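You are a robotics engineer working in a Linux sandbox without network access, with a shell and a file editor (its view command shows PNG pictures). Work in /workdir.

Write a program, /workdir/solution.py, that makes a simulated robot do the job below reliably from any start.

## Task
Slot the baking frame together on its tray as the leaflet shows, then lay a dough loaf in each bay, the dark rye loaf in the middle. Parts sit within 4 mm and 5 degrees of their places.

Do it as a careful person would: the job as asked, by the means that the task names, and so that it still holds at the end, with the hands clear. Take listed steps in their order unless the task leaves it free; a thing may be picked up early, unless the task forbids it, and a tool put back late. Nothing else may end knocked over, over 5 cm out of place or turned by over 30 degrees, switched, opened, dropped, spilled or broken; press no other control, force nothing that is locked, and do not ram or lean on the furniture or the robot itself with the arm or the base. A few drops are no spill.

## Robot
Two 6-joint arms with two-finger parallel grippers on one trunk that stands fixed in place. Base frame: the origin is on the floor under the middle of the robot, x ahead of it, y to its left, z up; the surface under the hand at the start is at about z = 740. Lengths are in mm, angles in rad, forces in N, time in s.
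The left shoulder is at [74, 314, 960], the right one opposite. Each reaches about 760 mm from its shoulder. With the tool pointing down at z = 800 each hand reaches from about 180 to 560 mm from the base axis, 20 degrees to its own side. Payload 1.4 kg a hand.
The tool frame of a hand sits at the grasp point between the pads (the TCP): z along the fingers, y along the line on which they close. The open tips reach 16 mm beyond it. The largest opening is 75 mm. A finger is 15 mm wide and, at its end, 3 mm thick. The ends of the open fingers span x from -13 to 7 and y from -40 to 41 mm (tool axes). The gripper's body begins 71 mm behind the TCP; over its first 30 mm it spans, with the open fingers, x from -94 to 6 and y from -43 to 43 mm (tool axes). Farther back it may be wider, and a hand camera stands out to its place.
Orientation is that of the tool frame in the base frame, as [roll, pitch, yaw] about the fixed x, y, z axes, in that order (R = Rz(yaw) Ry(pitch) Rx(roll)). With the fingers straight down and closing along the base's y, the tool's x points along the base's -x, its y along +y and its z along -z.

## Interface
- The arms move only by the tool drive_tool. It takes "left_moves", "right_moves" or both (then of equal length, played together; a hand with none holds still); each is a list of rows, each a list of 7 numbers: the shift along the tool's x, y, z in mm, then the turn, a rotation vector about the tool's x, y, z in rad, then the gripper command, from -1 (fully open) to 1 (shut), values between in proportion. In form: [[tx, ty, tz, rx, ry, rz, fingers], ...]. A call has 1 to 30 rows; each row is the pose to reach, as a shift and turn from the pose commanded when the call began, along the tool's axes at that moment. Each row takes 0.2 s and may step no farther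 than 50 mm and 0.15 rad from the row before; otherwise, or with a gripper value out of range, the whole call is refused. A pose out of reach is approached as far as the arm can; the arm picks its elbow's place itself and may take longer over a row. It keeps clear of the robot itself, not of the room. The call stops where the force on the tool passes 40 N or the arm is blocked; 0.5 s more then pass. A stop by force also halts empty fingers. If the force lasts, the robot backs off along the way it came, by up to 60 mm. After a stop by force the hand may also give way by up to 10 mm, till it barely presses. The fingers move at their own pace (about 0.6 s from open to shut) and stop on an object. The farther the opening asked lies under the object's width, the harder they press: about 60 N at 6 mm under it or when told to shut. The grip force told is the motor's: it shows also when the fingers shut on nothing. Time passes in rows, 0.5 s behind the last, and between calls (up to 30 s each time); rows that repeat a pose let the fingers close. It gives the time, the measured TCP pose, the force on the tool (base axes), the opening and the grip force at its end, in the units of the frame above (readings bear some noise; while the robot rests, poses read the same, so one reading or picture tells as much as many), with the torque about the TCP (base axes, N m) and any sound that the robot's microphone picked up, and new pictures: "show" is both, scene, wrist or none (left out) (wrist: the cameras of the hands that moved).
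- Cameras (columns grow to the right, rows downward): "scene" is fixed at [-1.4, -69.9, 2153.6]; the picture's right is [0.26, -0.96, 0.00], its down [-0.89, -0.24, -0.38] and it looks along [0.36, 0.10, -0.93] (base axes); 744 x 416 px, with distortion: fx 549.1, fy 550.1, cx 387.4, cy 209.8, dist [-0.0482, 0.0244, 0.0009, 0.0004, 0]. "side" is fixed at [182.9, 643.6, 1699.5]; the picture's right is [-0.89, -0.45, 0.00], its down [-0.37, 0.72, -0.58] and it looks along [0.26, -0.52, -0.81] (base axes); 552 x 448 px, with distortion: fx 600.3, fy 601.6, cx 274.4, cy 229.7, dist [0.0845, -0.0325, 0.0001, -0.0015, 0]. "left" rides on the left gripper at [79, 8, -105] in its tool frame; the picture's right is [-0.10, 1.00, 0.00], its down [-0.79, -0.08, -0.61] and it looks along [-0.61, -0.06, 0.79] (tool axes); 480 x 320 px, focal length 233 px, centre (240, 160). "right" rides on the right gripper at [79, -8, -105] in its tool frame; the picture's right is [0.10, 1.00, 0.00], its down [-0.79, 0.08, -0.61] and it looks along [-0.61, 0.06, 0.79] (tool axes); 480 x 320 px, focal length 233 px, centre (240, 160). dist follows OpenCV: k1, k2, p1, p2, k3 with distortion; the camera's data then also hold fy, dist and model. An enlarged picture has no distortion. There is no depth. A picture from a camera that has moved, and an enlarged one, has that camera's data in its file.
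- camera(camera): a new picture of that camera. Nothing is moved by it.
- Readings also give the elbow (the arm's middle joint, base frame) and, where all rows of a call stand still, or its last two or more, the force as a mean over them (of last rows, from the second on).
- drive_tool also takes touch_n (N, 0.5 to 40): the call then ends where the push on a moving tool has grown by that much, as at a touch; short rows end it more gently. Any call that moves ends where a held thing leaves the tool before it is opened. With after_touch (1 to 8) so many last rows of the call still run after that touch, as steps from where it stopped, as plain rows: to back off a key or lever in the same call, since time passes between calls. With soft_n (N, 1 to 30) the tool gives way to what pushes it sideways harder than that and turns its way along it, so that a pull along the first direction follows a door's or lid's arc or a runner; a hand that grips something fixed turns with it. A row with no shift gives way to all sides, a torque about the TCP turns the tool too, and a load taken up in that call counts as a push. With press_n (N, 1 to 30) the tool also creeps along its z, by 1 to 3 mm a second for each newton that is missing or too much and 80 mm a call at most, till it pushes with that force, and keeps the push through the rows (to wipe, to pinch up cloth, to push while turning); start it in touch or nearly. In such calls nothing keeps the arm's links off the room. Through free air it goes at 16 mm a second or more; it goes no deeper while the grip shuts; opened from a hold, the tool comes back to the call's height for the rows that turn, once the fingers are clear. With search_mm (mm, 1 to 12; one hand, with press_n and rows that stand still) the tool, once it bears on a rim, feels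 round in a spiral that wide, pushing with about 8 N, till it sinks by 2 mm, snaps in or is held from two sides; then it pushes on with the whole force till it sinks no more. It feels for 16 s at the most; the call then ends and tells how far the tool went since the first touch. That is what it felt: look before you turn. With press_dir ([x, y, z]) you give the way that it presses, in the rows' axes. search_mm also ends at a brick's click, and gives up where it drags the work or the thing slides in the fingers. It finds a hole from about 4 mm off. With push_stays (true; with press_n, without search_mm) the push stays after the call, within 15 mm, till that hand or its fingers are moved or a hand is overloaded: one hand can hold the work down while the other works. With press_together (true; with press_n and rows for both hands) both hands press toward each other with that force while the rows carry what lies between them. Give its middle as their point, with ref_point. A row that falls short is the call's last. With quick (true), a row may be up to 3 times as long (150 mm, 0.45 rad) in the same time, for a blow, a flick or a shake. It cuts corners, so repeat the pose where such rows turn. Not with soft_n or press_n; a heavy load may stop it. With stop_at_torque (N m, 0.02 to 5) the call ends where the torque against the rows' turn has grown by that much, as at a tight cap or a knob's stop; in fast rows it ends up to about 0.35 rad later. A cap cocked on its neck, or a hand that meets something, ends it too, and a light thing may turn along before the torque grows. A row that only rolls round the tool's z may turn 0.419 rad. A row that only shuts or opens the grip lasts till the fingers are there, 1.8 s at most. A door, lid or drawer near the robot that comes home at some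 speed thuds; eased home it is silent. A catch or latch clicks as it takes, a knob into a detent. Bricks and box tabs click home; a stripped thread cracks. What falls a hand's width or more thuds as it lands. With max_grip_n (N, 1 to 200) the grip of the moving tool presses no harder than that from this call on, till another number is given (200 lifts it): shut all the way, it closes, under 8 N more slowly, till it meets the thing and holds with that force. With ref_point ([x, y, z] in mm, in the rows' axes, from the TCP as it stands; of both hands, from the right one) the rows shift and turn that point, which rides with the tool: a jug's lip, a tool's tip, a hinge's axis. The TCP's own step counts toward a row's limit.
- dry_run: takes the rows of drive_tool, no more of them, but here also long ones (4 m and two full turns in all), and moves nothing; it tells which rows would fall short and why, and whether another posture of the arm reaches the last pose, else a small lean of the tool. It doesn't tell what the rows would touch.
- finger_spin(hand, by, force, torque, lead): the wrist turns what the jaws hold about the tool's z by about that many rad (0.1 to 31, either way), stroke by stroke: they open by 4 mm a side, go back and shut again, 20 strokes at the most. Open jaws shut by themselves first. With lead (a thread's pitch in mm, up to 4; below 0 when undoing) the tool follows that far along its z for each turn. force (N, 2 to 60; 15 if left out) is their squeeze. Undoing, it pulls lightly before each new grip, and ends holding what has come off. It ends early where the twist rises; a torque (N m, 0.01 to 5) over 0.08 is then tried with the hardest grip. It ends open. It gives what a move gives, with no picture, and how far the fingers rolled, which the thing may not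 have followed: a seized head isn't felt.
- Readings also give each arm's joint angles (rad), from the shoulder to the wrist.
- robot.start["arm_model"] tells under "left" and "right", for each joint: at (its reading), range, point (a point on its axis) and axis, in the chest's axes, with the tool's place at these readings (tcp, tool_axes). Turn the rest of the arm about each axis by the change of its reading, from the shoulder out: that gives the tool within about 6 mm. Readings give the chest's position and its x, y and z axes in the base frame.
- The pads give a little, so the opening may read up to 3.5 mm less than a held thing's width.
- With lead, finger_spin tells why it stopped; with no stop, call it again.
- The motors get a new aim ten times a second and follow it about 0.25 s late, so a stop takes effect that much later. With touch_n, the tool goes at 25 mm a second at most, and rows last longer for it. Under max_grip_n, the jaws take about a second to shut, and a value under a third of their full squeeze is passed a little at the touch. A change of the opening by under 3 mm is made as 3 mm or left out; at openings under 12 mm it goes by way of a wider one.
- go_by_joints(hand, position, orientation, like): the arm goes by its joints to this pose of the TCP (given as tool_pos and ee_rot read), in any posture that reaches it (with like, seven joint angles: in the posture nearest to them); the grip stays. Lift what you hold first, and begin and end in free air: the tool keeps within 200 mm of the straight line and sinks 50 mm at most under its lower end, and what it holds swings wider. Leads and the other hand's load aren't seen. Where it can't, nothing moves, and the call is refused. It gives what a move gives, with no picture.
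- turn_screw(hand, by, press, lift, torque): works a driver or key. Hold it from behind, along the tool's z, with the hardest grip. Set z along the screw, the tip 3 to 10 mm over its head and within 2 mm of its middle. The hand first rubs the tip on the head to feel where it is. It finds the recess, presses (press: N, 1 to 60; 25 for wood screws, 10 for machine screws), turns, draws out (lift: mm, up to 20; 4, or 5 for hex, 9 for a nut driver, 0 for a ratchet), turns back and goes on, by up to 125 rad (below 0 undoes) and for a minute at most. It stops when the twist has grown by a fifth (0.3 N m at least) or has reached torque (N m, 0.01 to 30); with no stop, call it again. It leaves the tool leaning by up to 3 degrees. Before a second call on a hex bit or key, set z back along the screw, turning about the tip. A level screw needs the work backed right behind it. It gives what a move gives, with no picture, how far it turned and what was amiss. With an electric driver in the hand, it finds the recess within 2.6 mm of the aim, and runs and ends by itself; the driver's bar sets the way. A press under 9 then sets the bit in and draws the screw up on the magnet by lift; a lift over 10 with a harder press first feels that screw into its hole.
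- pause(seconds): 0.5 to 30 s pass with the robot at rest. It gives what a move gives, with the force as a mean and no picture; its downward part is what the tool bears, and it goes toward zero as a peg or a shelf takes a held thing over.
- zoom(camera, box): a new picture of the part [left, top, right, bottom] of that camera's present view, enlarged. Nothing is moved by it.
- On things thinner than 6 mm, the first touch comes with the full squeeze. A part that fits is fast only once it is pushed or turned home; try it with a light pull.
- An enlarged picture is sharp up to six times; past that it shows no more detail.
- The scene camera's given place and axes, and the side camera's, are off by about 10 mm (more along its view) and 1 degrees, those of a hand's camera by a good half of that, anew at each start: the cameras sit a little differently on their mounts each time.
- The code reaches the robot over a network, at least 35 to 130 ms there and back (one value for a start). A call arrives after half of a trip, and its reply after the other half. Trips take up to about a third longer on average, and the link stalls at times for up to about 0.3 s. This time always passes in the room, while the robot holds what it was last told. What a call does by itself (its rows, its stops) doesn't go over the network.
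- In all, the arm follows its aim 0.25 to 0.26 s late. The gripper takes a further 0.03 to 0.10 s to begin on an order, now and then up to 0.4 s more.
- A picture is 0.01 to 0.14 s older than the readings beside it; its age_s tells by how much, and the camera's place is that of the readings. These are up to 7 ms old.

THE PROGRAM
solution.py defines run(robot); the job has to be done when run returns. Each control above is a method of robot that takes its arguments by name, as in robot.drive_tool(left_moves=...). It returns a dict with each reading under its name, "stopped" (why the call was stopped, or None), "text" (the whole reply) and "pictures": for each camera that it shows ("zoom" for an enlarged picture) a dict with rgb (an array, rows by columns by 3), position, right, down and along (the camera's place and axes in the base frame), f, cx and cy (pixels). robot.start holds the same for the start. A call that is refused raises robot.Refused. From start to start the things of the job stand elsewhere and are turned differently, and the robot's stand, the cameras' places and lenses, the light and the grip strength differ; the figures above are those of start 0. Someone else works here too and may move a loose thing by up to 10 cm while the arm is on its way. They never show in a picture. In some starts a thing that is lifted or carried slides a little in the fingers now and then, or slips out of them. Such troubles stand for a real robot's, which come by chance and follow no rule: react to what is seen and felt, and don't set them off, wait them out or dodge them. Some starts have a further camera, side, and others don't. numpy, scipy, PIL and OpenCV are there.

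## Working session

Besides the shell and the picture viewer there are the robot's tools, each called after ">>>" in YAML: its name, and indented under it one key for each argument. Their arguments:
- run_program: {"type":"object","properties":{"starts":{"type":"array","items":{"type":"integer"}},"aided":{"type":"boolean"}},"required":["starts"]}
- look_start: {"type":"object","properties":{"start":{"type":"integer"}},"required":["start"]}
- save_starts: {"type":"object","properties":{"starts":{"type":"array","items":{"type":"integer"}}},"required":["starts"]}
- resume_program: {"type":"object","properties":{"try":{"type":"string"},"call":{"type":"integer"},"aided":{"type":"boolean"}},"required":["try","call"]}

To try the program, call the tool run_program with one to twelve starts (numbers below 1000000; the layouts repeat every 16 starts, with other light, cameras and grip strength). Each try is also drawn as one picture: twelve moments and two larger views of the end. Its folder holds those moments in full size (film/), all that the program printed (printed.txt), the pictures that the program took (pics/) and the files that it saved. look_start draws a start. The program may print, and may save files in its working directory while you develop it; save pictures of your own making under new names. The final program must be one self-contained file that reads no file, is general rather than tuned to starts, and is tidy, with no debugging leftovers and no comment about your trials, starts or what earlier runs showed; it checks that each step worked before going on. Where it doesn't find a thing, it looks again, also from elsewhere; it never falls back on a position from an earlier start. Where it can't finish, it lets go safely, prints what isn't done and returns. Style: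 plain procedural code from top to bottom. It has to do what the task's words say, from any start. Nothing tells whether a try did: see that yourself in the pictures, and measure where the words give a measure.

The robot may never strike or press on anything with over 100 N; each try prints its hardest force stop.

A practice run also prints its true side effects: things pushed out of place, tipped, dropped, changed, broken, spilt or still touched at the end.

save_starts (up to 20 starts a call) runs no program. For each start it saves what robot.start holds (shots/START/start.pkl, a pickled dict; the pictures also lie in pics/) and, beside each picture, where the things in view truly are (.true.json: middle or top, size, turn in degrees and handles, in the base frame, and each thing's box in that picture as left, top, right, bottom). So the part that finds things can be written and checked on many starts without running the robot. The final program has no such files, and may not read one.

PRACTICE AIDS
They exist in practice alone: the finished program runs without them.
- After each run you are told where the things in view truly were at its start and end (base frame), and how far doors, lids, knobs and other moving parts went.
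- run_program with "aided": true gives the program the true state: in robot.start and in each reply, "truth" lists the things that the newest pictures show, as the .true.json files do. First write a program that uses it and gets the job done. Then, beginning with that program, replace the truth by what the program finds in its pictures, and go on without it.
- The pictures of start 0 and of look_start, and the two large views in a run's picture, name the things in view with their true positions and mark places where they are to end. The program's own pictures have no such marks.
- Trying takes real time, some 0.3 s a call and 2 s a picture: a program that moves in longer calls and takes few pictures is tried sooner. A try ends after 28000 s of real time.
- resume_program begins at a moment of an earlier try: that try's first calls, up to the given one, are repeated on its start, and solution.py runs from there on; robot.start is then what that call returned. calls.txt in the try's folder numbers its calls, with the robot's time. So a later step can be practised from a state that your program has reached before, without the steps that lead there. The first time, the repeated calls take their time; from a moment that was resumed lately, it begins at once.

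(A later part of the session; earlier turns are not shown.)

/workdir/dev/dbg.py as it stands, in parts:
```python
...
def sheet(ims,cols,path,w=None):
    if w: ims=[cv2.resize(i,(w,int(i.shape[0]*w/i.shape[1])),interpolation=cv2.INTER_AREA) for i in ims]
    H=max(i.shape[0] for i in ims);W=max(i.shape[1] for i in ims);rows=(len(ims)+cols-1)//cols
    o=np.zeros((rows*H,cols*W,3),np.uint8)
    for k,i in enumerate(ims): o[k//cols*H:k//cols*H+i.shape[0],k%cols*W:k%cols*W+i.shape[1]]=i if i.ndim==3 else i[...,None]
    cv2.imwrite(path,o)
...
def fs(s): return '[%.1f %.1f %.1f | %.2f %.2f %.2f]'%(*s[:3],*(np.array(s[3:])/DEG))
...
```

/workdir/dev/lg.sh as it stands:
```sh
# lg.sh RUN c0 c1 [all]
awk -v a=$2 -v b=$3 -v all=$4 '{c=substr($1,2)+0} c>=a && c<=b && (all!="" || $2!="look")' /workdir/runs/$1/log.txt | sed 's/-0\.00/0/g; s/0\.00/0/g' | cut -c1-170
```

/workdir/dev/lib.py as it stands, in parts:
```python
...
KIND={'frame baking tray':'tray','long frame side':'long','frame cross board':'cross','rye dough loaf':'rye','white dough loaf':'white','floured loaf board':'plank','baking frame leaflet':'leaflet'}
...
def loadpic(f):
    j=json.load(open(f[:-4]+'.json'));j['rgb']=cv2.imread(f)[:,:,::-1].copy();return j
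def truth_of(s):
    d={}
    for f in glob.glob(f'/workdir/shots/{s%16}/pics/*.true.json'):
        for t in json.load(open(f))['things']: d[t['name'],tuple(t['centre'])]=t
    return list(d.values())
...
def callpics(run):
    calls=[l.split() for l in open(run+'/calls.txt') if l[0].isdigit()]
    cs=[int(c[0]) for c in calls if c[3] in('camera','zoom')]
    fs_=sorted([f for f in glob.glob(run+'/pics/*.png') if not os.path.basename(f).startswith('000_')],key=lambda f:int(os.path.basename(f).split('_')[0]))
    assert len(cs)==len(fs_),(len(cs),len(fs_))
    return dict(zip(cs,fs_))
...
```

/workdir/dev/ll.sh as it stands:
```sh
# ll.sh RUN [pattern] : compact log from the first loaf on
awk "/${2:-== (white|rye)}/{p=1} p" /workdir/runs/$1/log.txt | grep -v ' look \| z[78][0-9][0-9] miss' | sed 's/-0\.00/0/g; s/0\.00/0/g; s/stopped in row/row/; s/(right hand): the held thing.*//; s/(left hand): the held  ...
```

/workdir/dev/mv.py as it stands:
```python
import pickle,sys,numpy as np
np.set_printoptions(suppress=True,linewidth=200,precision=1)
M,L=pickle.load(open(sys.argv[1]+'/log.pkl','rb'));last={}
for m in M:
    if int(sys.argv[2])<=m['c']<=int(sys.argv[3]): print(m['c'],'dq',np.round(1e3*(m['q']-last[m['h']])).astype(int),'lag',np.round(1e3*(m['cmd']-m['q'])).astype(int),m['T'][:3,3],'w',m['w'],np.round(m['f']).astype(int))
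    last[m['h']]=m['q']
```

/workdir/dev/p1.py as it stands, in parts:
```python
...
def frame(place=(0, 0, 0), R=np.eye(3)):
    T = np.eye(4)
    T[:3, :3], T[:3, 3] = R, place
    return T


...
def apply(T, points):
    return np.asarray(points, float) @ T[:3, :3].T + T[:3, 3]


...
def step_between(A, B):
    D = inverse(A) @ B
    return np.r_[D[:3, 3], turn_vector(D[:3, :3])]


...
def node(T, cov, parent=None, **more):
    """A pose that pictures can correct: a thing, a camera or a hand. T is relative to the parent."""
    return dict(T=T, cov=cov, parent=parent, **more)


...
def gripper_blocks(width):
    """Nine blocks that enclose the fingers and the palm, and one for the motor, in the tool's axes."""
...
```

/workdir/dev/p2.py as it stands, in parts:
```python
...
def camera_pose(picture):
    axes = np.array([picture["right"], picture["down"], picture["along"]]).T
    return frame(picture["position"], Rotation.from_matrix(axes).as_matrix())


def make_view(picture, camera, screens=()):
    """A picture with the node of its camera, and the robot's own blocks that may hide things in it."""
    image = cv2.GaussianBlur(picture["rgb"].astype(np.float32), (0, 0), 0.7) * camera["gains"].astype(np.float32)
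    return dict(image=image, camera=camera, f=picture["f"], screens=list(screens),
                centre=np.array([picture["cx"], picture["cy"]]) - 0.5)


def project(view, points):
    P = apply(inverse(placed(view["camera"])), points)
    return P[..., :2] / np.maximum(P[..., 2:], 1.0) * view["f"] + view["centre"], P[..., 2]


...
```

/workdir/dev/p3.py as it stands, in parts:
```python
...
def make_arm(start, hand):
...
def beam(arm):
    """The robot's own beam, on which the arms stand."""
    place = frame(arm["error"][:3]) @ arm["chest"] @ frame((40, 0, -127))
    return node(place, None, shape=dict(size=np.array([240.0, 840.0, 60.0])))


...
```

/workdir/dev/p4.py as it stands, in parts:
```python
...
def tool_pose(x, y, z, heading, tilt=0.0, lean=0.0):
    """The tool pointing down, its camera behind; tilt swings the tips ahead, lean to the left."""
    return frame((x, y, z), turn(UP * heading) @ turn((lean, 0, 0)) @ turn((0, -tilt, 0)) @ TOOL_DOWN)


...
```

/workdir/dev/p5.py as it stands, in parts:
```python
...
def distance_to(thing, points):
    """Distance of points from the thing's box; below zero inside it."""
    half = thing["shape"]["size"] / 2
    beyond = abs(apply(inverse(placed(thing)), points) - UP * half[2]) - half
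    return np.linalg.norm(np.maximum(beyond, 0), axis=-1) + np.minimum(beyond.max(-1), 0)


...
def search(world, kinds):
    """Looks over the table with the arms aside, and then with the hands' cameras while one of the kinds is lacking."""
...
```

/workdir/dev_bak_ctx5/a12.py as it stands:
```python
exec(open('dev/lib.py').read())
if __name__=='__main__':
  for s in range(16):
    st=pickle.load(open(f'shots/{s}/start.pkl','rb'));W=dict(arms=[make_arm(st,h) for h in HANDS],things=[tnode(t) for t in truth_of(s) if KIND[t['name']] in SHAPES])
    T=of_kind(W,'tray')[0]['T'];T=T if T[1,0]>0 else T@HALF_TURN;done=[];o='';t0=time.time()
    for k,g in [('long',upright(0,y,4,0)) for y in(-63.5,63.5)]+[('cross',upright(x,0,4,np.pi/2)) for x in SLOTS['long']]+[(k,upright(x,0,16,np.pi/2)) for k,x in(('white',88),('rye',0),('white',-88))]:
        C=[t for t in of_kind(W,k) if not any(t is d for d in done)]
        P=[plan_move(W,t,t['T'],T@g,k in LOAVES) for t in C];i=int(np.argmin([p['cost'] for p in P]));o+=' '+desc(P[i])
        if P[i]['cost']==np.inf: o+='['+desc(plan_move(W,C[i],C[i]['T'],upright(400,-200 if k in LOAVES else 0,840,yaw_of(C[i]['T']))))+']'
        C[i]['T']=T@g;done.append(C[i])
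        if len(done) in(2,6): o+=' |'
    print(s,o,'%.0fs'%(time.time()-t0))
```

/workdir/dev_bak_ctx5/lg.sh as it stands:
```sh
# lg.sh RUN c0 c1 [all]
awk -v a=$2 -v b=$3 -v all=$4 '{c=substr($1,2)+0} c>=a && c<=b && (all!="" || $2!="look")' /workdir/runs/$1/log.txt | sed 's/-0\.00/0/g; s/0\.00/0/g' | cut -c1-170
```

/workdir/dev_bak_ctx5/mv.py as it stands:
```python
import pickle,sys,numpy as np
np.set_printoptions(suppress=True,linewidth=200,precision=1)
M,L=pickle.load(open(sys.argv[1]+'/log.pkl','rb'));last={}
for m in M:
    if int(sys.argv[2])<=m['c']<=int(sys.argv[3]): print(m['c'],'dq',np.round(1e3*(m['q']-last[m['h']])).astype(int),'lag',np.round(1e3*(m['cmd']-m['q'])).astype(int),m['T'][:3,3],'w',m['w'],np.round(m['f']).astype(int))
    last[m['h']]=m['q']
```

```bash
cd /workdir; cp solution.py dev/sol_015.py; cat > solution.py <<'E'
def run(robot):
    print(robot.start["text"][:900]); print(robot.start["stopped"])
E
sh dev/ll.sh 015_start33 | grep -v " X" | head -30; sh dev/ll.sh 015_start38 "== nudge" 500; sh dev/ll.sh 015_start44 "== nudge" 500
```

```text
c317   white 88 R0(u4 t-0); gm 0.9; in hand [4.4 0.2 1.7 | -0 -5.2 1.5] w45.6; left at [0.4 -0.4 -0 | 0 0 -0.6];
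c351   rye 0 R0(u4 t-0); gm 1.7; in hand [-0.2 -0.3 1 | 0 0.5 -0.1] w45.4; left at [3.9 -1.1 0 | 0 0 -1.2];
c388   detour R5(u12 t39) (285 120 740.0) yaw 67.5; gm 1.6; in hand [3.3 0.2 2.7 | -0 0.9 -1.0] w45.4; left at [-0.2 3.5 0.1 | 11 0.4 1.5];
c418   white -88 R0(u6 t8); gm 2.1; STOPPED row 19; PUT FAILED; DROPPED width 0.0; SEARCH; inspect l(1.8 -0.4 0.1) l(1.4 -0.2 0.0) c(-0.4 -0.7 0.3) c(-0.4 -1.6 0.2) c(-0.4 -1.8 0.2) c(0 -1.5 0.2) w(0.6 -1 -0.1) r(3.4 -2.4 -1.9) w(-6.4 -13.3;
c446   nudge R5(u4 t-0)[3.4 -0.7 0 | 0 0 -2.1]; nudge miss [0.5 0 -1.3 | 0.2 -0.1 -0.0]; STOPPED row 22; nudged [-0.9 0.5 -1.2 | 0.2 -1.2 0.0] w46.4;
c463   nudge R6(u4 t-0)[-6.8 -11.5 0 | 0 0 9.8]; inspect l(2.4 -0.6 0.2) l(1.7 -0.3 0.2) c(-0.5 -1.5 0.3) c(-0.7 -2.4 0.3) c(-0.7 -1.7 0.2) c(0.1 -2.4 0.3) w(0.7 -1.1 -0.0) r(2.4 -2.5 -2.0) w(-6.8 -;
c471   nudge R6(u4 t-0)[2.4 -0.5 0 | 0 0 -2.2]; nudge miss [-0.7 0.2 -1.4 | 0 -0.1 0]; STOPPED row 22; nudged [2.4 -0.3 -2.3 | 0 0.2 0.1] w44.8;
c488   nudge R6(u4 t-0)[-6.8 -10.8 0 | 0 0 8.9]; inspect l(3.1 -0.6 0.3) l(1.9 -0.4 0.3) c(-0.7 -1.6 0.4) c(-0.9 -2.3 0.5) c(-0.4 -3 0.5) c(0.1 -2.6 0.4) w(0.6 -1.1 -0.0) r(1.3 -2.8 -1.4) w(-6.7 -12;
c496   drag L2(u20 t-0)[0.1 -2.6 0 | 0 -0 0.4]; gm 0.4; inspect l(0.5 -0.8 0.2) l(0.8 -0.6 0.2) c(-0.7 0 0.2) c(-0.9 -0.2 -0.2) c(-0.7 -0.7 0.0) c(-0.3 -0.8 0.1) w(0.7 -1 0.0) r(0.2 -3 -1.7) w(-6.8 -12 8.8; inspect l(0.7 -0.8 0.2) l(0.6 -0.6 0.2) c(-0.7 -0.1 0.2) c(-0.9 -0.2 -0.0) c(-0.7 -0.8 0.1) c(-0.3 -0.9 0.1) w(0.7 -1.1 -0.


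c481   nudge R5(u6 t8)[0.5 1.7 -0 | 0 0 0.3]; nudge miss [0.5 0.3 -1.7 | 0.1 -0 -0.1]; nudged [-0.2 0.2 -1.9 | 0.1 -0.2 -0.0] w45.1; inspect l(-1 -0.7 -0.0) l(-0.2 -0.1 -0.2) c(-0.4 0.4 -0.5) c(-0 0.6 -0.4) c(-0.3 -0.2 -0.3) c(-0.1 0.3 -0.6) w(0 1.1 0.4) r(0.4 1.3 -0.1) w(-0.6 0.1 ; FINAL l(-1 -0.7 -0.0) l(-0.2 -0.1 -0.2) c(-0.4 0.4 -0.5) c(-0 0.6 -0.4) c(-0.3 -0.2 -0.3) c(-0.1 0.3 -0.6) w(0 1.1 0.4) r(0.4 1.3 -0.1) w(-0.6 0.1 -0;
```

>>> resume_program:
  try: "015_start43"
  call: 343

```text
start 43: the program ran to its end; ended at 553 s after 0 calls; force stops 0; side effects: none; picture: runs/016_start43/film.png
truly, at the start (base frame, mm): frame baking tray middle [307.0, -78.0, 748.0], turned -93.0 degrees; long frame side middle [473.0, -95.0, 767.0], turned -81.0 degrees; long frame side middle [543.0, -48.0, 767.0], turned -89.0 degrees; frame cross board middle [305.0, 168.0, 767.0], turned 15.0 degrees; frame cross board middle [365.0, 230.0, 767.0], turned -9.0 degrees; frame cross board middle [341.0, 297.0, 767.0], turned -2.0 degrees; frame cross board middle [279.0, 385.0, 767.0], turned 37.0 degrees; rye dough loaf middle [161.0, -447.0, 759.0], turned 2.0 degrees; white dough loaf middle [309.0, -290.0, 766.0], turned -174.0 degrees; white dough loaf middle [447.0, -437.0, 771.0], turned 55.0 degrees; floured loaf board middle [343.0, -388.0, 746.0], turned -83.0 degrees
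truly, at the end (base frame, mm): frame baking tray middle [307.0, -78.0, 748.0], turned -93.0 degrees; long frame side middle [370.0, -85.0, 771.0], turned -94.0 degrees; long frame side middle [243.0, -77.0, 771.0], turned -94.0 degrees; frame cross board middle [298.0, -212.0, 771.0], turned -4.0 degrees; frame cross board middle [309.0, -37.0, 772.0], turned -4.0 degrees; frame cross board middle [304.0, -125.0, 771.0], turned -4.0 degrees; frame cross board middle [315.0, 50.0, 772.0], turned -4.0 degrees; rye dough loaf middle [161.0, -447.0, 759.0], turned 2.0 degrees; white dough loaf middle [310.0, 6.0, 763.0], turned 176.0 degrees; white dough loaf middle [447.0, -437.0, 771.0], turned 55.0 degrees; floured loaf board middle [343.0, -388.0, 746.0], turned -83.0 degrees
time_s: 552.8
left_tool_pos: [159.6, 558.8, 971.4]
left_ee_rot: [3.115, -0.063, -2.402]
left_contact_force: [-0.6, -2.1, -0.5]
left_ft_torque: [0.03, -0.05, 0.0]
left_grip_width: 28.5
left_grip_force: 0.0
left_joint angles: [-1.117, 0.216, 0.0, 1.632, 1.342, 1.618, -0.377]
left_elbow: [94.0, 369.0, 1218.1]
right_tool_pos: [182.8, -449.3, 819.5]
right_ee_rot: [3.136, -0.37, -3.075]
right_contact_force: [0.0, -0.4, 2.8]
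right_ft_torque: [0.11, 0.04, -0.08]
right_grip_width: 70.2
right_grip_force: 0.1
right_joint angles: [-0.569, 0.347, 0.0, 2.251, 0.848, 1.784, -0.602]
right_elbow: [152.0, -359.0, 1208.1]
right hand out of reach, approached as far as the arm can: row 8 (row 8: the arm would meet the robot's body; short by 6.0 mm and 0.0 rad)
right joints allow a turn about the tool's z of: [1.745, 0.0]
chest position: [0.1, -0.2, 960.0]
chest axes: [[1.0, 0.0, 0.0], [0.0, 1.0, 0.0], [0.0, 
None
```

```bash
cd /workdir; sh dev/lg.sh 015_start33 418 440 1 | cut -c1-200; python dev/mv.py runs/015_start33 426 436 | cut -c1-200; grep -n "DROPPED\|STOPPED" runs/015_start34/log.txt | cut -c1-150; grep -c "" runs/01[2-5]*/log.txt | head -0; grep "DROPPED" runs/01[0-5]*/log.txt
```

```text
c418   look 38/38 161/191 91/91 r d[-0.4 1.1 -0.0 | -0.13 -0.01 0.04] w:0.94
c418 left at [-0.2 3.5 0.1 | 11.07 0.40 1.51]
c418 == white -88.0 R0(u6 t8)
c422   look 0/0 52/52 130/144 r d[-0.1 -0.7 -0.2 | 0.08 -0.04 0.21] w:0.91
c424   look 136/144 r d[-0.6 -0.1 -0.2 | -0.02 0.01 0.05]
c428   look 148/153 r d[0.1 0.1 0.0 | 0.01 -0.03 0.02]
c429 grip miss 2.1
c432 STOPPED stopped in row 19 (right hand): the held thing left the tool; the commanded
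c432 PUT FAILED
c434 DROPPED width 0.0
c435 SEARCH
426 dq [-1 12 -2 -9  8  0] lag [  1  21  -1 -13   7  -1] [281.7 111.3 806.8] w 70.2 [-4 -9  1]
427 dq [   4   41   69 -131  -12   -5] lag [  9  22  18 -16 -11 -11] [283.8 116.2 769.6] w 70.2 [0 0 3]
429 dq [-2  0 -4 13  2  0] lag [  2 -13   1   0  -4 -15] [282.6 114.4 770.3] w 70.2 [ 0 -1 -1]
430 dq [-1 -1  0  5  0 -2] lag [  3 -12   0  -5  -4 -12] [282.4 113.  770.5] w 46.2 [0 0 0]
431 dq [  -3  -89 -283  343    2    3] lag [  2 -44  12   2  -4  -3] [283.  112.9 883.6] w 46.2 [ 5 11  0]
432 dq [-764 -678 1156 -478  -70 -478] lag [-10 -24  15 -11  -7 -11] [ 373.4 -200.2  880.5] w 31.3 [0 1 0]
432 dq [  4  14 -16   4   4  -4] lag [ 0  5 -2  2  3 -5] [168.  543.6 970.3] w 27.5 [0 0 1]
432 dq [0 0 0 0 0 0] lag [-10 -24  15 -11  -7 -11] [ 373.4 -200.2  880.5] w 31.3 [0 1 0]
433 dq [1 0 0 0 0 0] lag [-1  0  0  0  0  0] [ 373.3 -199.9  880.5] w 19.2 [0 0 1]
434 dq [-5  3  8  1  3 -3] lag [ -7  15   9   8   8 -10] [ 371.  -201.9  878.5] w 0.0 [1 1 2]
435 dq [ 0  0  0  0  0 -2] lag [-6 15  9  8  8 -8] [ 370.9 -202.   878.3] w 11.9 [-1  1  2]
436 dq [-1334  -255   -39   412    40   696] lag [ -6  14 -19   9   9   8] [ 170.2 -541.2  968.8] w 11.9 [-2  5 -3]
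107:c262 STOPPED stopped in row 30 (right hand): the held thing left the tool; the commanded
108:c262 DROPPED width 27.2
runs/012_start2/log.txt:c186 DROPPED width 0.0
runs/013_start34/log.txt:c289 DROPPED width 19.5
runs/013_start34/log.txt:c380 DROPPED width 23.4
runs/013_start34/log.txt:c408 DROPPED width 21.1
runs/013_start34/log.txt:c433 DROPPED width 16.7
runs/013_start34/log.txt:c458 DROPPED width 24.2
runs/013_start44/log.txt:c391 DROPPED width 18.4
runs/014_start41/log.txt:c88 DROPPED width 19.8
runs/014_start41/log.txt:c109 DROPPED width 26.4
runs/014_start41/log.txt:c132 DROPPED width 18.5
runs/014_start44/log.txt:c99 DROPPED width 19.4
runs/014_start44/log.txt:c120 DROPPED width 19.4
runs/014_start44/log.txt:c140 DROPPED width 23.5
runs/014_start44/log.txt:c251 DROPPED width 16.8
runs/014_start50/log.txt:c110 DROPPED width 0.0
runs/014_start50/log.txt:c128 DROPPED width 24.1
runs/014_start50/log.txt:c147 DROPPED width 19.8
runs/015_start33/log.txt:c434 DROPPED width 0.0
runs/015_start34/log.txt:c262 DROPPED width 27.2
runs/015_start38/log.txt:c432 DROPPED width 20.7
runs/015_start43/log.txt:c222 DROPPED width 0.0
```

```bash
cd /workdir && python dev/mv.py runs/015_start34 258 263 | cut -c1-200; sh dev/lg.sh 015_start38 415 440 | cut -c1-150;  python dev/mv.py runs/015_start38 428 433 | cut -c1-200; sh dev/lg.sh 015_start43 205 226 | cut -c1-150; python dev/mv.py runs/015_start43 218 223 | cut -c1-200; for r in 34:262 33:432 38:432 43:221; do s=${r%:*}; c=${r#*:}; sed -n "$((c-2)),$((c+1))p" runs/015_start$s/calls.txt | tr '\n' ';'; echo; done
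```

```text
258 dq [ -1   0 -24  -2  -4   0] lag [ 1 -7 -6  0 -9 -3] [ 541.2 -322.9  780.7] w 70.3 [0 0 0]
259 dq [ 10   1  -2  15 -26  -9] lag [  5  -7   0   3 -11 -14] [ 537.9 -322.5  780.2] w 70.3 [-3  0 -1]
260 dq [ 1 -2  3 -2 -5 -5] lag [ 5 -5 -4  4 -6 -9] [ 537.7 -323.1  779.9] w 45.6 [ 4 -2  0]
261 dq [  -1  -72 -241  320    2    0] lag [  1  10 -16   6   1  -3] [ 536.2 -323.2  873.1] w 45.6 [-13   2  -3]
262 dq [  910    96  -209  -216  -594 -2374] lag [  7  18  -4  -3 -10 -13] [420.3  89.2 882.1] w 27.2 [1 0 0]
262 dq [ 2  3 -8 -1  0  0] lag [  5   9  -5   5 -11  -7] [170.6 542.1 970.8] w 28.6 [ 0 -1  0]
262 dq [0 0 0 0 0 0] lag [  7  18  -4  -3 -10 -13] [420.3  89.2 882.1] w 27.2 [1 0 0]
263 dq [ 0 -3 15 -3  0  0] lag [  0   3 -15   3   0   0] [419.1  88.  879.2] w 39.3 [4 5 2]
c422 left at [-1.5 3.0 0.6 | 5.39 1.07 -1.40]
c422 == white -88.0 R0(u4 t-0)
c430 grip miss 1.7
c432 STOPPED stopped in row 11 (right hand): the held thing left the tool; the commanded
c432 DROPPED width 20.7
c433 SEARCH
c439 == white -88.0 R0(u4 t-0)
429 dq [  -4   78   38 -121   -4   -4] lag [ -5  18  14 -16  -9 -10] [ 380.6 -308.6  770. ] w 70.3 [0 1 3]
431 dq [-1  0  5 -7  0 -1] lag [-4 17  9 -9 -9 -9] [ 380.  -308.9  769. ] w 45.6 [0 0 3]
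432 dq [   3 -176 -111  284    2    0] lag [ -4 -65 -65 101  -5   0] [ 381.2 -308.2  851.2] w 20.7 [ 0  1 -1]
432 dq [  5   9 -16   3   3  -5] lag [ 0  4  5  0  4 -4] [167.3 539.9 971.7] w 24.4 [0 1 0]
432 dq [0 0 0 0 0 0] lag [ -4 -65 -65 101  -5   0] [ 381.2 -308.2  851.2] w 20.7 [ 0  1 -1]
433 dq [ 0  0  1 -1  0  0] lag [ 0  0 -1  1  0  0] [ 381.3 -308.2  851.1] w 32.8 [0 0 0]
c206 seated [0.2 -0.1 -0.2 | -0.25 0.04 0.02]
c212 left at [0.3 -0.0 -0.0 | 0 0 0.02]
c212 == cross 132.0 L0(u20 t-0)
c220 grip miss 0.5
c222 STOPPED stopped in row 10 (left hand): the held thing left the tool; the commanded 
c222 DROPPED width 0.0
c223 SEARCH
219 dq [   3  114   48 -157   -9   -1] lag [  5  13  10 -13  -7  -6] [274.8 345.2 779.9] w 25.5 [ 0 -1  3]
221 dq [0 0 0 0 0 0] lag [  5  13  10 -13  -7  -6] [274.7 344.9 779.9] w 11.4 [-1 -2  5]
222 dq [  -4 -188 -125  321    0    1] lag [ -5 -76 -94 150  -4   9] [274.7 344.9 851.3] w 0.0 [ 1  1 -1]
222 dq [0 0 0 0 0 0] lag [ -5 -76 -94 150  -4   9] [274.7 344.9 851.3] w 0.0 [ 1  1 -1]
222 dq [ -7   7 -11   3   4   5] lag [ 2  5  6 -3  3 -1] [ 170.2 -542.6  973.6] w 27.6 [ 0 -1  0]
223 dq [ 0  0  1 -1  0  0] lag [ 0  0 -1  1  0  0] [274.8 344.9 851.2] w 12.0 [ 0 -1  1]
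260 425.1 s drive_tool;261 428.7 s drive_tool;262 436.4 s drive_tool;263 437.8 s drive_tool;
430 708.6 s drive_tool;431 712.8 s drive_tool;432 717.6 s drive_tool;433 718.4 s go_by_joints;
430 702.0 s camera;431 705.7 s drive_tool;432 709.4 s drive_tool;433 711.0 s drive_tool;
219 370.6 s drive_tool;220 370.7 s camera;221 372.9 s drive_tool;222 376.4 s drive_tool;
```

```bash
cd /workdir && cat dev/p1.py dev/p2.py dev/p3.py dev/p4.py | grep -v '#DEV' > solution.py && cat >> solution.py <<'E'
def run(robot):
    import pickle
    rng=np.random.default_rng(0); out=[]
    T0=tool_pose(300,-400,900,-0.3)
    robot.go_by_joints(hand="right",position=T0[:3,3].tolist(),orientation=Rotation.from_matrix(T0[:3,:3]).as_euler("xyz").tolist())
    for k in range(260):
        if k==130: robot.drive_tool(right_moves=[[0,0,0,0,0,0,0.4]]*6)
        y=rng.uniform(-500,-380) if k%2 else rng.uniform(-200,0); z=rng.uniform(765,900)
        h=rng.uniform(-1.6,0.3) if k%2 else rng.uniform(-0.3,2.6); t=rng.uniform(-0.75,0.1); l=rng.uniform(-0.5,0.5)*(k%4<2)
        P=[tool_pose(250-5*i,y,z,h,t,l) for i in range(30)]
        try: r=robot.dry_run(right_moves=[[*step_between(T0,p).tolist(),-1 if k<130 else .4] for p in P])
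        except robot.Refused as e: print(e); continue
        out.append((k,y,z,h,t,l,r["text"]))
        if k<1: print(list(r))
    pickle.dump((robot.start,out),open("dry.pkl","wb"))
E
```

```text
(no output)
```

>>> resume_program:
  try: "015_start43"
  call: 1

```text
start 43: the program ran to its end; ended at 35 s after 262 calls; force stops 0; side effects: none; picture: runs/017_start43/film.png
truly, at the start (base frame, mm): frame baking tray middle [307.0, -78.0, 748.0], turned -93.0 degrees; long frame side middle [473.0, -95.0, 767.0], turned -81.0 degrees; long frame side middle [543.0, -48.0, 767.0], turned -89.0 degrees; frame cross board middle [305.0, 168.0, 767.0], turned 15.0 degrees; frame cross board middle [365.0, 230.0, 767.0], turned -9.0 degrees; frame cross board middle [341.0, 297.0, 767.0], turned -2.0 degrees; frame cross board middle [279.0, 385.0, 767.0], turned 37.0 degrees; rye dough loaf middle [161.0, -447.0, 759.0], turned 2.0 degrees; white dough loaf middle [309.0, -290.0, 766.0], turned -174.0 degrees; white dough loaf middle [447.0, -437.0, 771.0], turned 55.0 degrees; floured loaf board middle [343.0, -388.0, 746.0], turned -83.0 degrees
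truly, at the end (base frame, mm): frame baking tray middle [307.0, -78.0, 748.0], turned -93.0 degrees; long frame side middle [473.0, -95.0, 767.0], turned -81.0 degrees; long frame side middle [543.0, -48.0, 767.0], turned -89.0 degrees; frame cross board middle [305.0, 168.0, 767.0], turned 15.0 degrees; frame cross board middle [365.0, 230.0, 767.0], turned -9.0 degrees; frame cross board middle [341.0, 297.0, 767.0], turned -2.0 degrees; frame cross board middle [279.0, 385.0, 767.0], turned 37.0 degrees; rye dough loaf middle [161.0, -447.0, 759.0], turned 2.0 degrees; white dough loaf middle [309.0, -290.0, 766.0], turned -174.0 degrees; white dough loaf middle [447.0, -437.0, 771.0], turned 55.0 degrees; floured loaf board middle [343.0, -388.0, 746.0], turned -83.0 degrees
['stopped', 'text', 'right hand would fall short', 'pictures']
```

```bash
cd /workdir && python -c "
import pickle
s,o=pickle.load(open('runs/017_start43/dry.pkl','rb'))
for r in o[:3]: print(r[0],[round(v,2) for v in r[1:6]],r[6][:420],'...',r[6][-200:])
"
```

```text
0 [-72.61, 801.42, -0.18, -0.74, 0.31] right hand would fall short: row 17, 18, 19, 20, 21, 22, 23, 24, 25, 26, 27, 28, 29, 30 (row 17: the arm would meet the robot's body; short by 6.0 mm and 0.0 rad; no clear posture reaches the last pose from here) ... ould fall short: row 17, 18, 19, 20, 21, 22, 23, 24, 25, 26, 27, 28, 29, 30 (row 17: the arm would meet the robot's body; short by 6.0 mm and 0.0 rad; no clear posture reaches the last pose from here)
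1 [-390.47, 846.9, -0.21, -0.29, 0.44] right hand would fall short: row 16, 17, 18, 19, 20, 21, 22, 23, 24, 25, 26, 27, 28, 29, 30 (row 16: the arm would meet the robot's body; short by 7.0 mm and 0.0 rad; no clear posture reaches the last pose from here) ...  fall short: row 16, 17, 18, 19, 20, 21, 22, 23, 24, 25, 26, 27, 28, 29, 30 (row 16: the arm would meet the robot's body; short by 7.0 mm and 0.0 rad; no clear posture reaches the last pose from here)
2 [-36.83, 765.37, 2.19, -0.72, 0.0] right hand would fall short: row 1, 2, 3, 4, 5, 6, 7, 8, 9, 10, 11, 12, 13, 14, 15, 16, 17, 18, 19, 20, 21, 22, 23, 24, 25, 26, 27, 28, 29, 30 (row 1: the arm would meet the robot's body; short by 39.0 mm and 0.262 rad; no clear posture reaches the last pose from here) ... 2, 13, 14, 15, 16, 17, 18, 19, 20, 21, 22, 23, 24, 25, 26, 27, 28, 29, 30 (row 1: the arm would meet the robot's body; short by 39.0 mm and 0.262 rad; no clear posture reaches the last pose from here)
```

```bash
cd /workdir && cat dev/lib.py | head -30; cat > dev/c1.py <<'E'
exec(open('/workdir/dev/lib.py').read())
import re
s,o=pickle.load(open('runs/017_start43/dry.pkl','rb'))
st=pickle.load(open('shots/11/start.pkl','rb'))
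arm=make_arm(st,'right');B=beam(arm)
rows=[]
for k,y,z,h,t,l,txt in o:
    m=re.search(r'\(row (\d+): ([^;]*)',txt)
    if m and 'body' not in m[2]: continue
    n=int(m[1]) if m else 31
    if n==1: continue
    w=75 if k<130 else 22.5
    def gaps(i):
        T=tool_pose(250-5*(i-1),y,z,h,t,l)
        bl=np.vstack([gripper_blocks(w),[HAND_CAMERA]])
        g=np.linspace(0,1,6);W=np.array([[ (a if i else 1-a)*(b if j else 1-b)*(c if kk else 1-c) for i in(0,1) for j in(0,1) for kk in(0,1)] for a in g for b in g for c in g])
        d=[distance_to(B,apply(T,W@b)).min() for b in bl]
        return [min(d[:8]),d[8],d[9],d[10]]
    if n==31: rows.append((k%2,0,np.min([gaps(i) for i in range(1,31)],0),y,z,h,t,l,w))
    else: rows.append((k%2,1,np.array(gaps(n-.5)),y,z,h,t,l,w))
for c in (0,1):
  for j in range(4):
    r=[x for x in rows if x[0]==c and x[1] and x[2].argmin()==j]
    print(c,'finger palm motor cam'.split()[j],sorted(int(x[2].min()) for x in r))
  print(' free',sorted(int(x[2].min()) for x in rows if x[0]==c and not x[1]))
E
python dev/c1.py
```

```text
import glob
for _f in sorted(glob.glob('/workdir/dev/p[0-9].py'))+['/workdir/dev/dbg.py']: exec(compile(open(_f).read(),_f,'exec'))
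KIND={'frame baking tray':'tray','long frame side':'long','frame cross board':'cross','rye dough loaf':'rye','white dough loaf':'white','floured loaf board':'plank','baking frame leaflet':'leaflet'}
def rpose(r,h): return frame(r[h+'_tool_pos'],Rotation.from_euler('xyz',r[h+'_ee_rot']).as_matrix())
HANDS=tuple(SIDE)
import json,os
def loadpic(f):
    j=json.load(open(f[:-4]+'.json'));j['rgb']=cv2.imread(f)[:,:,::-1].copy();return j
def truth_of(s):
    d={}
    for f in glob.glob(f'/workdir/shots/{s%16}/pics/*.true.json'):
        for t in json.load(open(f))['things']: d[t['name'],tuple(t['centre'])]=t
    return list(d.values())
def tnode(t,cov=None):
    k=KIND[t['name']];c=t['centre']
    return node(upright(c[0],c[1],740 if k in('long','cross','tray') and c[2]<769 else c[2]-t['size'][2]/2,t['yaw']*DEG),spread((1,1,.05),(.05,.05,1)) if cov is None else cov,shape=SHAPES[k],kind=k)
def callpics(run):
    calls=[l.split() for l in open(run+'/calls.txt') if l[0].isdigit()]
    cs=[int(c[0]) for c in calls if c[3] in('camera','zoom')]
    fs_=sorted([f for f in glob.glob(run+'/pics/*.png') if not os.path.basename(f).startswith('000_')],key=lambda f:int(os.path.basename(f).split('_')[0]))
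    assert len(cs)==len(fs_),(len(cs),len(fs_))
    return dict(zip(cs,fs_))
def relook(run,c):
    """views and things of a logged look"""
    M,L=pickle.load(open(run+'/log.pkl','rb'));P=callpics(run);l=[l for l in L if l['c']==c][0];n=len(l['cams']);views=[]
    for k,T in enumerate(l['cams']):
        f=P[c-n+1+k];p=loadpic(f);name=f[:-4].split('_')[-1]
        if name=='zoom': name='scene' if T[2,3]>1950 else 'side'
        g=l['gains'][k] if 'gains' in l else colour_cast([loadpic(f'{run}/pics/000_{name}.png')]+([loadpic([x for x in P.values() if name in x][0])] if name in SIDE else []))
        views.append(make_view(p,node(T,spread(1,.2),gains=g),l['screens'][k] if 'screens' in l else ()))
0 finger [-29, -26, -20, -17, -17, -16, -13, -11, -9, -9, -7, -7, -7, -6, -5, -5, -5, -3, -3, -2, -2, -1, -1, 0, 0, 0, 0, 0, 0, 0, 1, 1, 1, 2, 2, 2, 2, 2, 2, 3, 3, 4, 4, 4, 5, 6, 7, 8, 8, 12, 14]
0 palm [-21, -21, -17, -14, -14, -14, -11, -11, -11, -9, -9, -8, -8, -7, -7, -6, -5, -3, -3, 1]
0 motor [-21, 0]
0 cam [-29, -29, -29, -19, -16, -12, -7, -6, -6, -4, -2, 0, 12]
 free [-29, -29, -27, -26, -19, -19, -13]
1 finger [-20, -4, -3, -3, -2, -2, -2, -1, -1, -1, 0, 0, 0, 0, 1, 1, 2, 2, 2, 2, 2, 2, 3, 4, 4, 4, 4, 4, 5, 5, 6, 6, 6, 7, 7, 7, 8, 8, 9, 9, 9, 9, 9, 10, 10, 10, 11, 11, 12, 14, 18, 23]
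1 palm [-8, -2, -2, -1, 0, 3]
1 motor []
1 cam [-29, -29, -26, -20, -19, -14, -14, -12, -11, -10, -6, -6, -5, -4, -4, -3, -2, -1, 2, 11, 13, 16, 22]
 free [-27, -24, -21, -20, -18, -17, -4, -4, -3, -3, -2, -2, 5, 5, 7, 10, 10, 13, 14, 15, 15, 17, 18, 18, 19, 19, 19, 22, 22, 25, 25, 26, 28, 28, 29, 33, 36, 36, 38, 40, 40, 41, 41, 42, 61, 62, 62, 64]
```

```bash
cd /workdir && cat > dev/c2.py <<'E'
exec(open('/workdir/dev/lib.py').read())
import re
from scipy.optimize import least_squares
s,o=pickle.load(open('runs/017_start43/dry.pkl','rb'))
D=[]
for k,y,z,h,t,l,txt in o:
    m=re.search(r'\(row (\d+): ([^;]*)',txt)
    if not m or 'body' not in m[2] or int(m[1])==1: continue
    D.append((k,tool_pose(250-5*(int(m[1])-1.5),y,z,h,t,l),h,t,l))
D.append((1,frame((182.8,-449.3,815),Rotation.from_euler('xyz',[3.136,-0.40,-3.075]).as_matrix()),0,-.4,0))
g=np.linspace(0,1,5);W=np.array([[ (a if i else 1-a)*(b if j else 1-b)*(c if kk else 1-c) for i in(0,1) for j in(0,1) for kk in(0,1)] for a in g for b in g for c in g])
def sd(P,f,e,lo,hi):
    c=np.array([(f-80)/2,0,(lo+hi)/2]);hf=np.array([(f+80)/2,e,(hi-lo)/2]);b=abs(P-c)-hf
    return np.linalg.norm(np.maximum(b,0),axis=-1)+np.minimum(b.max(-1),0)
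for name,sel in (('fingers',slice(0,8)),('f+palm',slice(0,9)),('all',slice(0,11))):
  C=np.array([apply(T,np.vstack([W@b for b in np.vstack([gripper_blocks(75 if k<130 else 22.5),[HAND_CAMERA]])[sel]])) for k,T,*_ in D])
  best=min((least_squares(lambda p:sd(C,*p[:4]).min(1)-p[4],[f,420,lo,hi,m],loss='soft_l1',f_scale=3) for f in(120,160) for lo,hi in((833,893),(760,860),(800,860)) for m in(5,20)),key=lambda r:r.cost)
  print(name,best.x,best.cost,np.percentile(best.fun,[0,5,25,50,75,95,100]),best.fun[-1])
E
python dev/c2.py
```

```text
fingers [192.71 462.87 760.33 892.38 -30.68] 488.9454493238439 [-3.91 -2.74 -1.46 -0.37  1.48  7.47 18.25] 6.466701859395158
f+palm [ 416.09  752.21  549.92 1128.44 -247.83] 54.22428030220419 [-0.21 -0.21 -0.19 -0.14 -0.04  0.69 14.63] 0.23063275201258193
all [ 416.25  720.46  526.04 1126.11 -247.94] 58.464977596435894 [-0.19 -0.18 -0.17 -0.13 -0.05  0.65 16.46] 0.17310381104866224
```

```bash
cd /workdir && python - <<'E'
src=open('dev/c2.py').read()
src=src[:src.index("for name,sel")]
exec(src)
def cloud(k,name):
    w=75 if k<130 else 22.5
    if name=='axis': return np.array([(0,0,z) for z in range(-100,17,8)])
    if name=='axis2': return np.array([(-20,0,z) for z in range(-100,17,8)])
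    sel=dict(f=slice(0,8),fp=slice(0,9),all=slice(0,11))[name]
    return np.vstack([W@b for b in np.vstack([gripper_blocks(w),[HAND_CAMERA]])[sel]])
for name in ('f','fp','all','axis','axis2'):
  C=np.array([apply(T,cloud(k,name)) for k,T,*_ in D])
  best=min((least_squares(lambda p:sd(C,*p[:4]).min(1)-p[4],[f,420,lo,hi,m],loss='soft_l1',f_scale=3,bounds=([80,350,600,800,0],[200,480,860,950,60])) for f in(120,160) for lo,hi in((833,893),(760,860),(800,860)) for m in(5,20)),key=lambda r:r.cost)
  print(name,best.x,round(best.cost),np.percentile(best.fun,[0,5,25,50,75,95,100]),best.fun[-1])
E
```

```text
f [151.32 425.69 797.24 854.07  10.96] 530 [-4.87 -2.8  -1.54 -0.3   1.51  8.09 20.94] 6.207946127351377
fp [154.35 428.68 794.29 855.61   6.71] 651 [-15.55  -7.18  -1.3   -0.21   1.67   4.39  14.03] 7.43296708813964
all [161.07 433.68 791.07 859.63   0.  ] 729 [-16.23  -8.62  -1.27  -0.23   1.37   4.17  16.66] 7.419507488990036
axis [200.   474.86 860.   834.21  16.84] 1535 [-3.88 -3.33 -2.11 -0.72  3.97 18.04 29.85] -2.89210774578126
axis2 [200.   462.21 805.78 853.43   0.05] 3296 [-21.34 -13.49  -6.6   -0.32   6.78  23.91  32.32] 2.203791371718974
```

```bash
cd /workdir && python - <<'E'
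exec(open('dev/lib.py').read())
P=callpics('runs/015_start43');ims=[]
for f in (P[342],P[344],'runs/015_start43/pics/000_side.png','start0/pics/000_side.png'):
    p=loadpic(f);v=make_view(p,node(camera_pose(p),None,gains=np.ones(3)))
    im=np.clip(v['image']*1.6,0,255).astype(np.uint8)[:,:,::-1].copy()
    for (lo,hi,fr,e),col in (((833,893,160,420),(0,0,255)),((797,857,155,425),(0,255,0))):
        b=box((-80,fr),(-e,e),(lo,hi))
        for i in range(8):
            for j in (1,2,4):
                if not i&j:
                    q,d=project(v,np.linspace(b[i],b[i+j],200))
                    for a in q[(d>10)&(abs(q).max(1)<2000)][::2]: cv2.circle(im,(int(a[0]),int(a[1])),1,col,-1)
    ims.append(im)
sheet(ims,2,'v/a.png',480)
E
```

```text
(no output)
```

View /workdir/v/a.png

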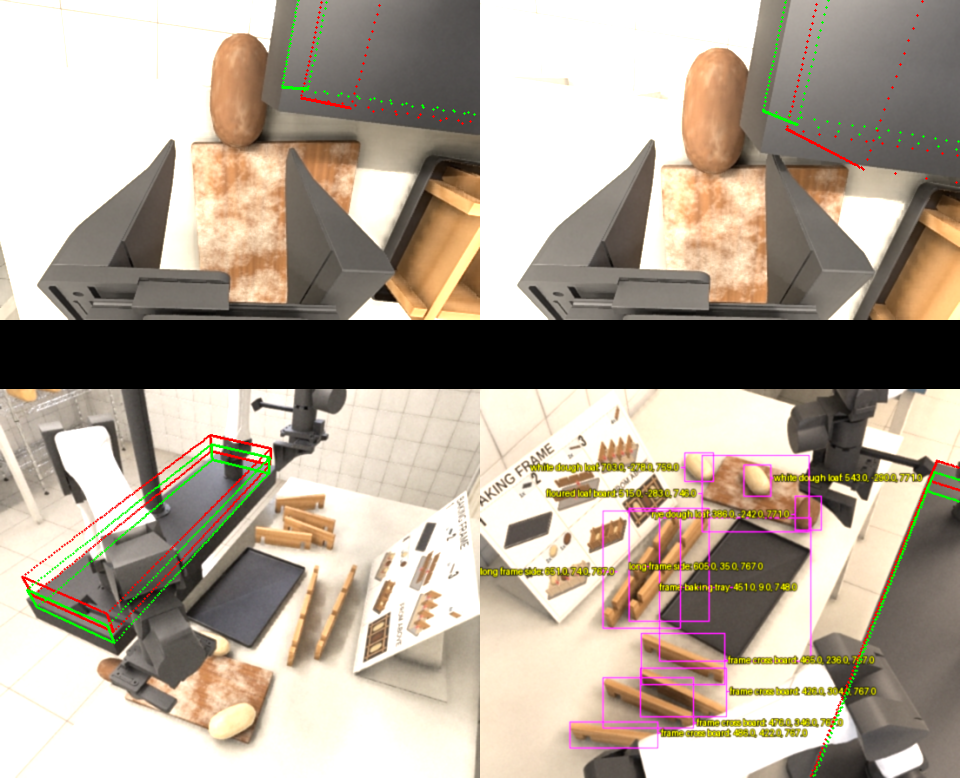

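```bash
cd /workdir && python - <<'E'
exec(open('dev/lib.py').read())
run='runs/015_start43'
M,L=pickle.load(open(run+'/log.pkl','rb'));P=callpics(run);ims=[]
# world <- truth by things
l=[l for l in L if l['c']==338][0]
tr=np.array([(307,-78,748),(161,-447,759),(447,-437,771),(310,6,763)],float)
es=[apply(T,(0,0,SHAPES[k]['size'][2]/2)) for k,T,_ in l['things'] if k in('tray','rye','white')]
es=np.array([min(es,key=lambda e:np.linalg.norm(e-t)) for t in tr]);print(es-tr)
A=cv2.estimateAffinePartial2D(tr[:,:2].copy(),es[:,:2].copy(),method=cv2.LMEDS)[0];print(A)
Wd=np.eye(4);Wd[:2,:2]=A[:,:2];Wd[:2,3]=A[:,2]
for c,f in ((342,P[342]),(344,P[344]),(0,run+'/pics/000_side.png')):
    p=loadpic(f)
    if c: T=[l for l in L if l['c']==c][0]['cams'][-1]
    else:
        l0=L[0];z=loadpic(P[l0['c']]);T=l0['cams'][-1]
        print(fs(step_between(T,camera_pose(p))))
    v=make_view(p,node(T,None,gains=np.ones(3)))
    im=np.clip(v['image']*1.8,0,255).astype(np.uint8)[:,:,::-1].copy()
    for (lo,hi,fr,e),col in (((833,893,160,420),(0,0,255)),((797,857,155,430),(0,255,0))):
        b=apply(Wd,box((-80,fr),(-e,e),(lo,hi)))
        for i in range(8):
            for j in (1,2,4):
                if not i&j:
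                    q,d=project(v,np.linspace(b[i],b[i+j],100))
                    for a in q[(d>10)&(abs(q).max(1)<2000)][::3]: cv2.circle(im,(int(a[0]),int(a[1])),1,col,-1)
    ims.append(im[:240,160:] if c else im[40:340,:340])
sheet(ims,3,'v/a.png',400)
E
```

```text
[[  4.15 -28.38  -0.01]
 [  5.68 -30.     8.49]
 [  2.53 -32.5   -4.26]
 [  5.17 -26.96  -0.1 ]]
[[  1.01   0.     3.51]
 [ -0.     1.01 -27.39]]
[15.3 -12.8 33.2 | -0.99 0.09 -0.25]
```

View /workdir/v/a.png

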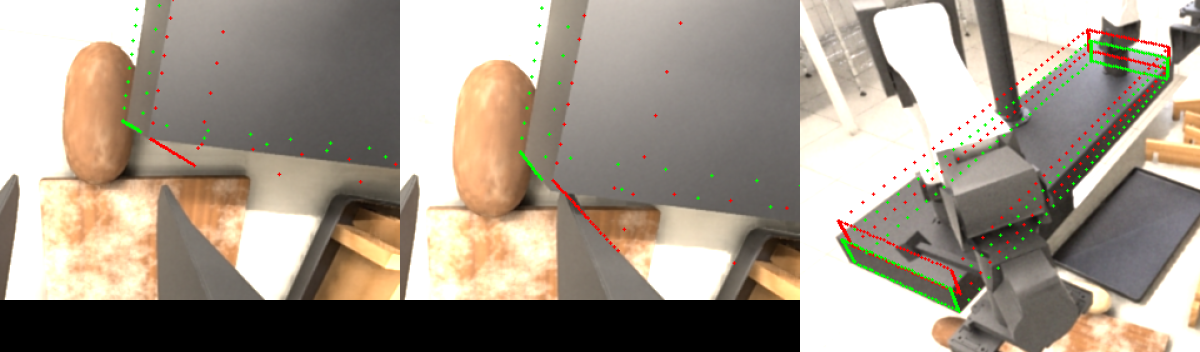

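```bash
cd /workdir; python - <<'E'
src=open('dev/c2.py').read()
exec(src[:src.index("for name,sel")])
R=[]
for k,T,h,t,l in D:
    w=75 if k<130 else 22.5
    bl=np.vstack([gripper_blocks(w),[HAND_CAMERA]])
    d=np.array([sd(apply(T,W@b),160,430,797,857).min() for b in bl])
    R.append((d[:8].min(),d[8],d[10],w,*T[:3,3],h/DEG,t/DEG,l/DEG,d[:8].argmin()))
R=np.array(R);R=R[np.argsort(R[:,0])]
for w in(75,22.5):
  for c in (0,1): print(w,c,np.percentile(R[(R[:,3]==w)&((R[:,5]<-300)==c),0],[0,10,50,90,100]))
print(np.round(R[-16:]).astype(int))
E
```

```text
75 0 [-0.5  -0.19  2.33  4.73  6.8 ]
75 1 [-0.93  0.56  2.38  6.32 19.33]
22.5 0 [-0.93  0.35  2.81 10.72 23.58]
22.5 1 [-1.11  0.12  2.87  6.84 12.53]
[[   8   -6   51   22  228  -33  767  102  -24    0    7]
 [   8   -2   70   22  218 -146  841   90  -33  -27    7]
 [   8   42   63   75  183 -449  815    0  -23    0    4]
 [   9   -2   12   22  208 -390  785  -81    4    0    3]
 [  10   -1   35   22  208 -393  775  -91  -29    0    3]
 [  11    3  111   22  248  -28  828  121  -17    0    7]
 [  11   67   91   75  142 -442  861  -57    0    0    4]
 [  11  -11   44   22  242 -134  798  103  -20  -20    7]
 [  12    7   87   22  222  -42  828  104  -15    0    7]
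 [  12   13  105   22  238  -34  819  127   -7    0    7]
 [  12   84  102   75  202 -382  879  -46    5    0    0]
 [  13   81  104   22  188 -388  873  -49   -1   -2    0]
 [  17   11  114   22  222 -199  855  110  -27    0    6]
 [  18   97  124   75  108 -438  890  -84   -2    0    4]
 [  19   98  124   75  138 -416  892  -78   -1    0    0]
 [  24    4   62   22  248  -61  765  113  -43    0    7]]
```

```bash
cd /workdir && python - <<'E'
exec(open('dev/lib.py').read())
for s in range(16):
    T=truth_of(s);o='%2d '%s
    for k in ('tray','plank','rye','white'):
        for t in T:
            if KIND[t['name']]==k:
                c=t['centre'];d=np.array(c[:2])-(74,-314)
                o+='%s(%d %d%s %d'%(k[0],c[0],c[1],' %d'%(c[2]-759) if k in LOAVES else '',t['yaw']%180)+(' r%d a%d) '%(np.hypot(*d),(t['yaw']-np.arctan2(d[1],d[0])/DEG+90)%180-90) if k in LOAVES and not 200<np.hypot(*d)<500 else ') ')
    print(o)
print([(t['centre'],t['size'],t['yaw']) for s in (0,9,11) for t in truth_of(s) if KIND[t['name']]=='leaflet'])
E
cat dev/a12.py
```

```text
 0 t(451 9 85) p(515 -283 94) r(386 -242 12 97) w(543 -290 12 139) w(703 -278 0 150 r630 a-33) 
 1 t(383 -108 87) p(454 -412 98) r(285 -390 6 112) w(482 -369 12 60) w(626 -378 6 159 r555 a-14) 
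 2 t(434 6 93) p(530 -312 93) r(411 -290 12 58) w(530 -312 12 88) w(712 -313 0 133 r638 a-47) 
 3 t(378 -137 98) p(446 -435 96) r(297 -505 8 124) w(416 -407 12 71) w(594 -387 9 146 r525 a-26) 
 4 t(310 -40 86) p(354 -340 100) r(249 -459 7 13) w(354 -340 12 95) w(466 -346 12 139) 
 5 t(415 -20 92) p(408 -358 108) r(273 -378 12 112) w(367 -387 12 120) w(538 -321 12 61) 
 6 t(464 -71 90) p(469 -427 108) r(354 -498 12 105) w(469 -427 12 103) w(635 -387 0 104 r565 a-68) 
 7 t(373 -34 99) p(486 -382 90) r(313 -433 6 57) w(486 -382 12 85) w(582 -447 12 101 r525 a-64) 
 8 t(410 50 90) p(461 -301 85) r(258 -139 0 81) w(470 -231 12 62) w(576 -321 12 127 r502 a-52) 
 9 t(492 57 79) p(559 -260 82) r(433 -232 12 54) w(661 -195 12 7 r598 a-4) w(680 -320 12 17 r606 a17) 
10 t(369 -30 92) p(398 -379 92) r(286 -309 12 141) w(419 -330 12 13) w(482 -445 12 102) 
11 t(307 -78 87) p(344 -388 97) r(162 -447 0 2 r159 a58) w(309 -290 7 6) w(447 -437 12 55) 
12 t(478 -84 83) p(541 -398 96) r(392 -478 6 100) w(456 -341 12 103) w(694 -362 8 73 r621 a77) 
13 t(314 -106 93) p(435 -460 71) r(259 -450 7 169) w(222 -350 0 93 r152 a-73) w(526 -433 12 142) 
14 t(424 68 98) p(454 -293 89) r(369 -354 12 107) w(454 -293 12 84) w(615 -287 7 49 r541 a46) 
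15 t(430 -109 73) p(508 -417 98) r(314 -384 0 88) w(577 -395 12 114 r509 a-56) w(691 -371 0 166 r619 a-8) 
[]
exec(open('dev/lib.py').read())
if __name__=='__main__':
  for s in map(int,sys.argv[2:] or range(16)):
    st=pickle.load(open(f'shots/{s}/start.pkl','rb'));W=dict(arms=[make_arm(st,h) for h in HANDS],things=[tnode(t) for t in truth_of(s) if KIND[t['name']] in SHAPES])
    for a in W['arms']: a['error'][0]=float(sys.argv[1])
    T=of_kind(W,'tray')[0]['T'];T=T if T[1,0]>0 else T@HALF_TURN;done=[];o='';t0=time.time()
    for k,g in [('long',upright(0,y,4,0)) for y in(-63.5,63.5)]+[('cross',upright(x,0,4,np.pi/2)) for x in SLOTS['long']]+[(k,upright(x,0,16,np.pi/2)) for k,x in(('white',88),('rye',0),('white',-88))]:
        C=[t for t in of_kind(W,k) if not any(t is d for d in done)]
        P=[plan_move(W,t,t['T'],T@g,k in LOAVES) for t in C];i=int(np.argmin([p['cost'] for p in P]));o+=' '+(desc(P[i]) if P[i]['cost']>7 else '.')
        if P[i]['cost']==np.inf: o+='['+desc(min((plan_move(W,C[i],C[i]['T'],upright(x,-200 if k in LOAVES else 0,840,y)) for x in(350,500) for y in (0,yaw_of(C[i]['T']))),key=lambda p:p['cost']))+']'
        C[i]['T']=T@g;done.append(C[i])
        if len(done) in(2,6): o+=' |'
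    print(s,o,'%.0fs'%(time.time()-t0))
```

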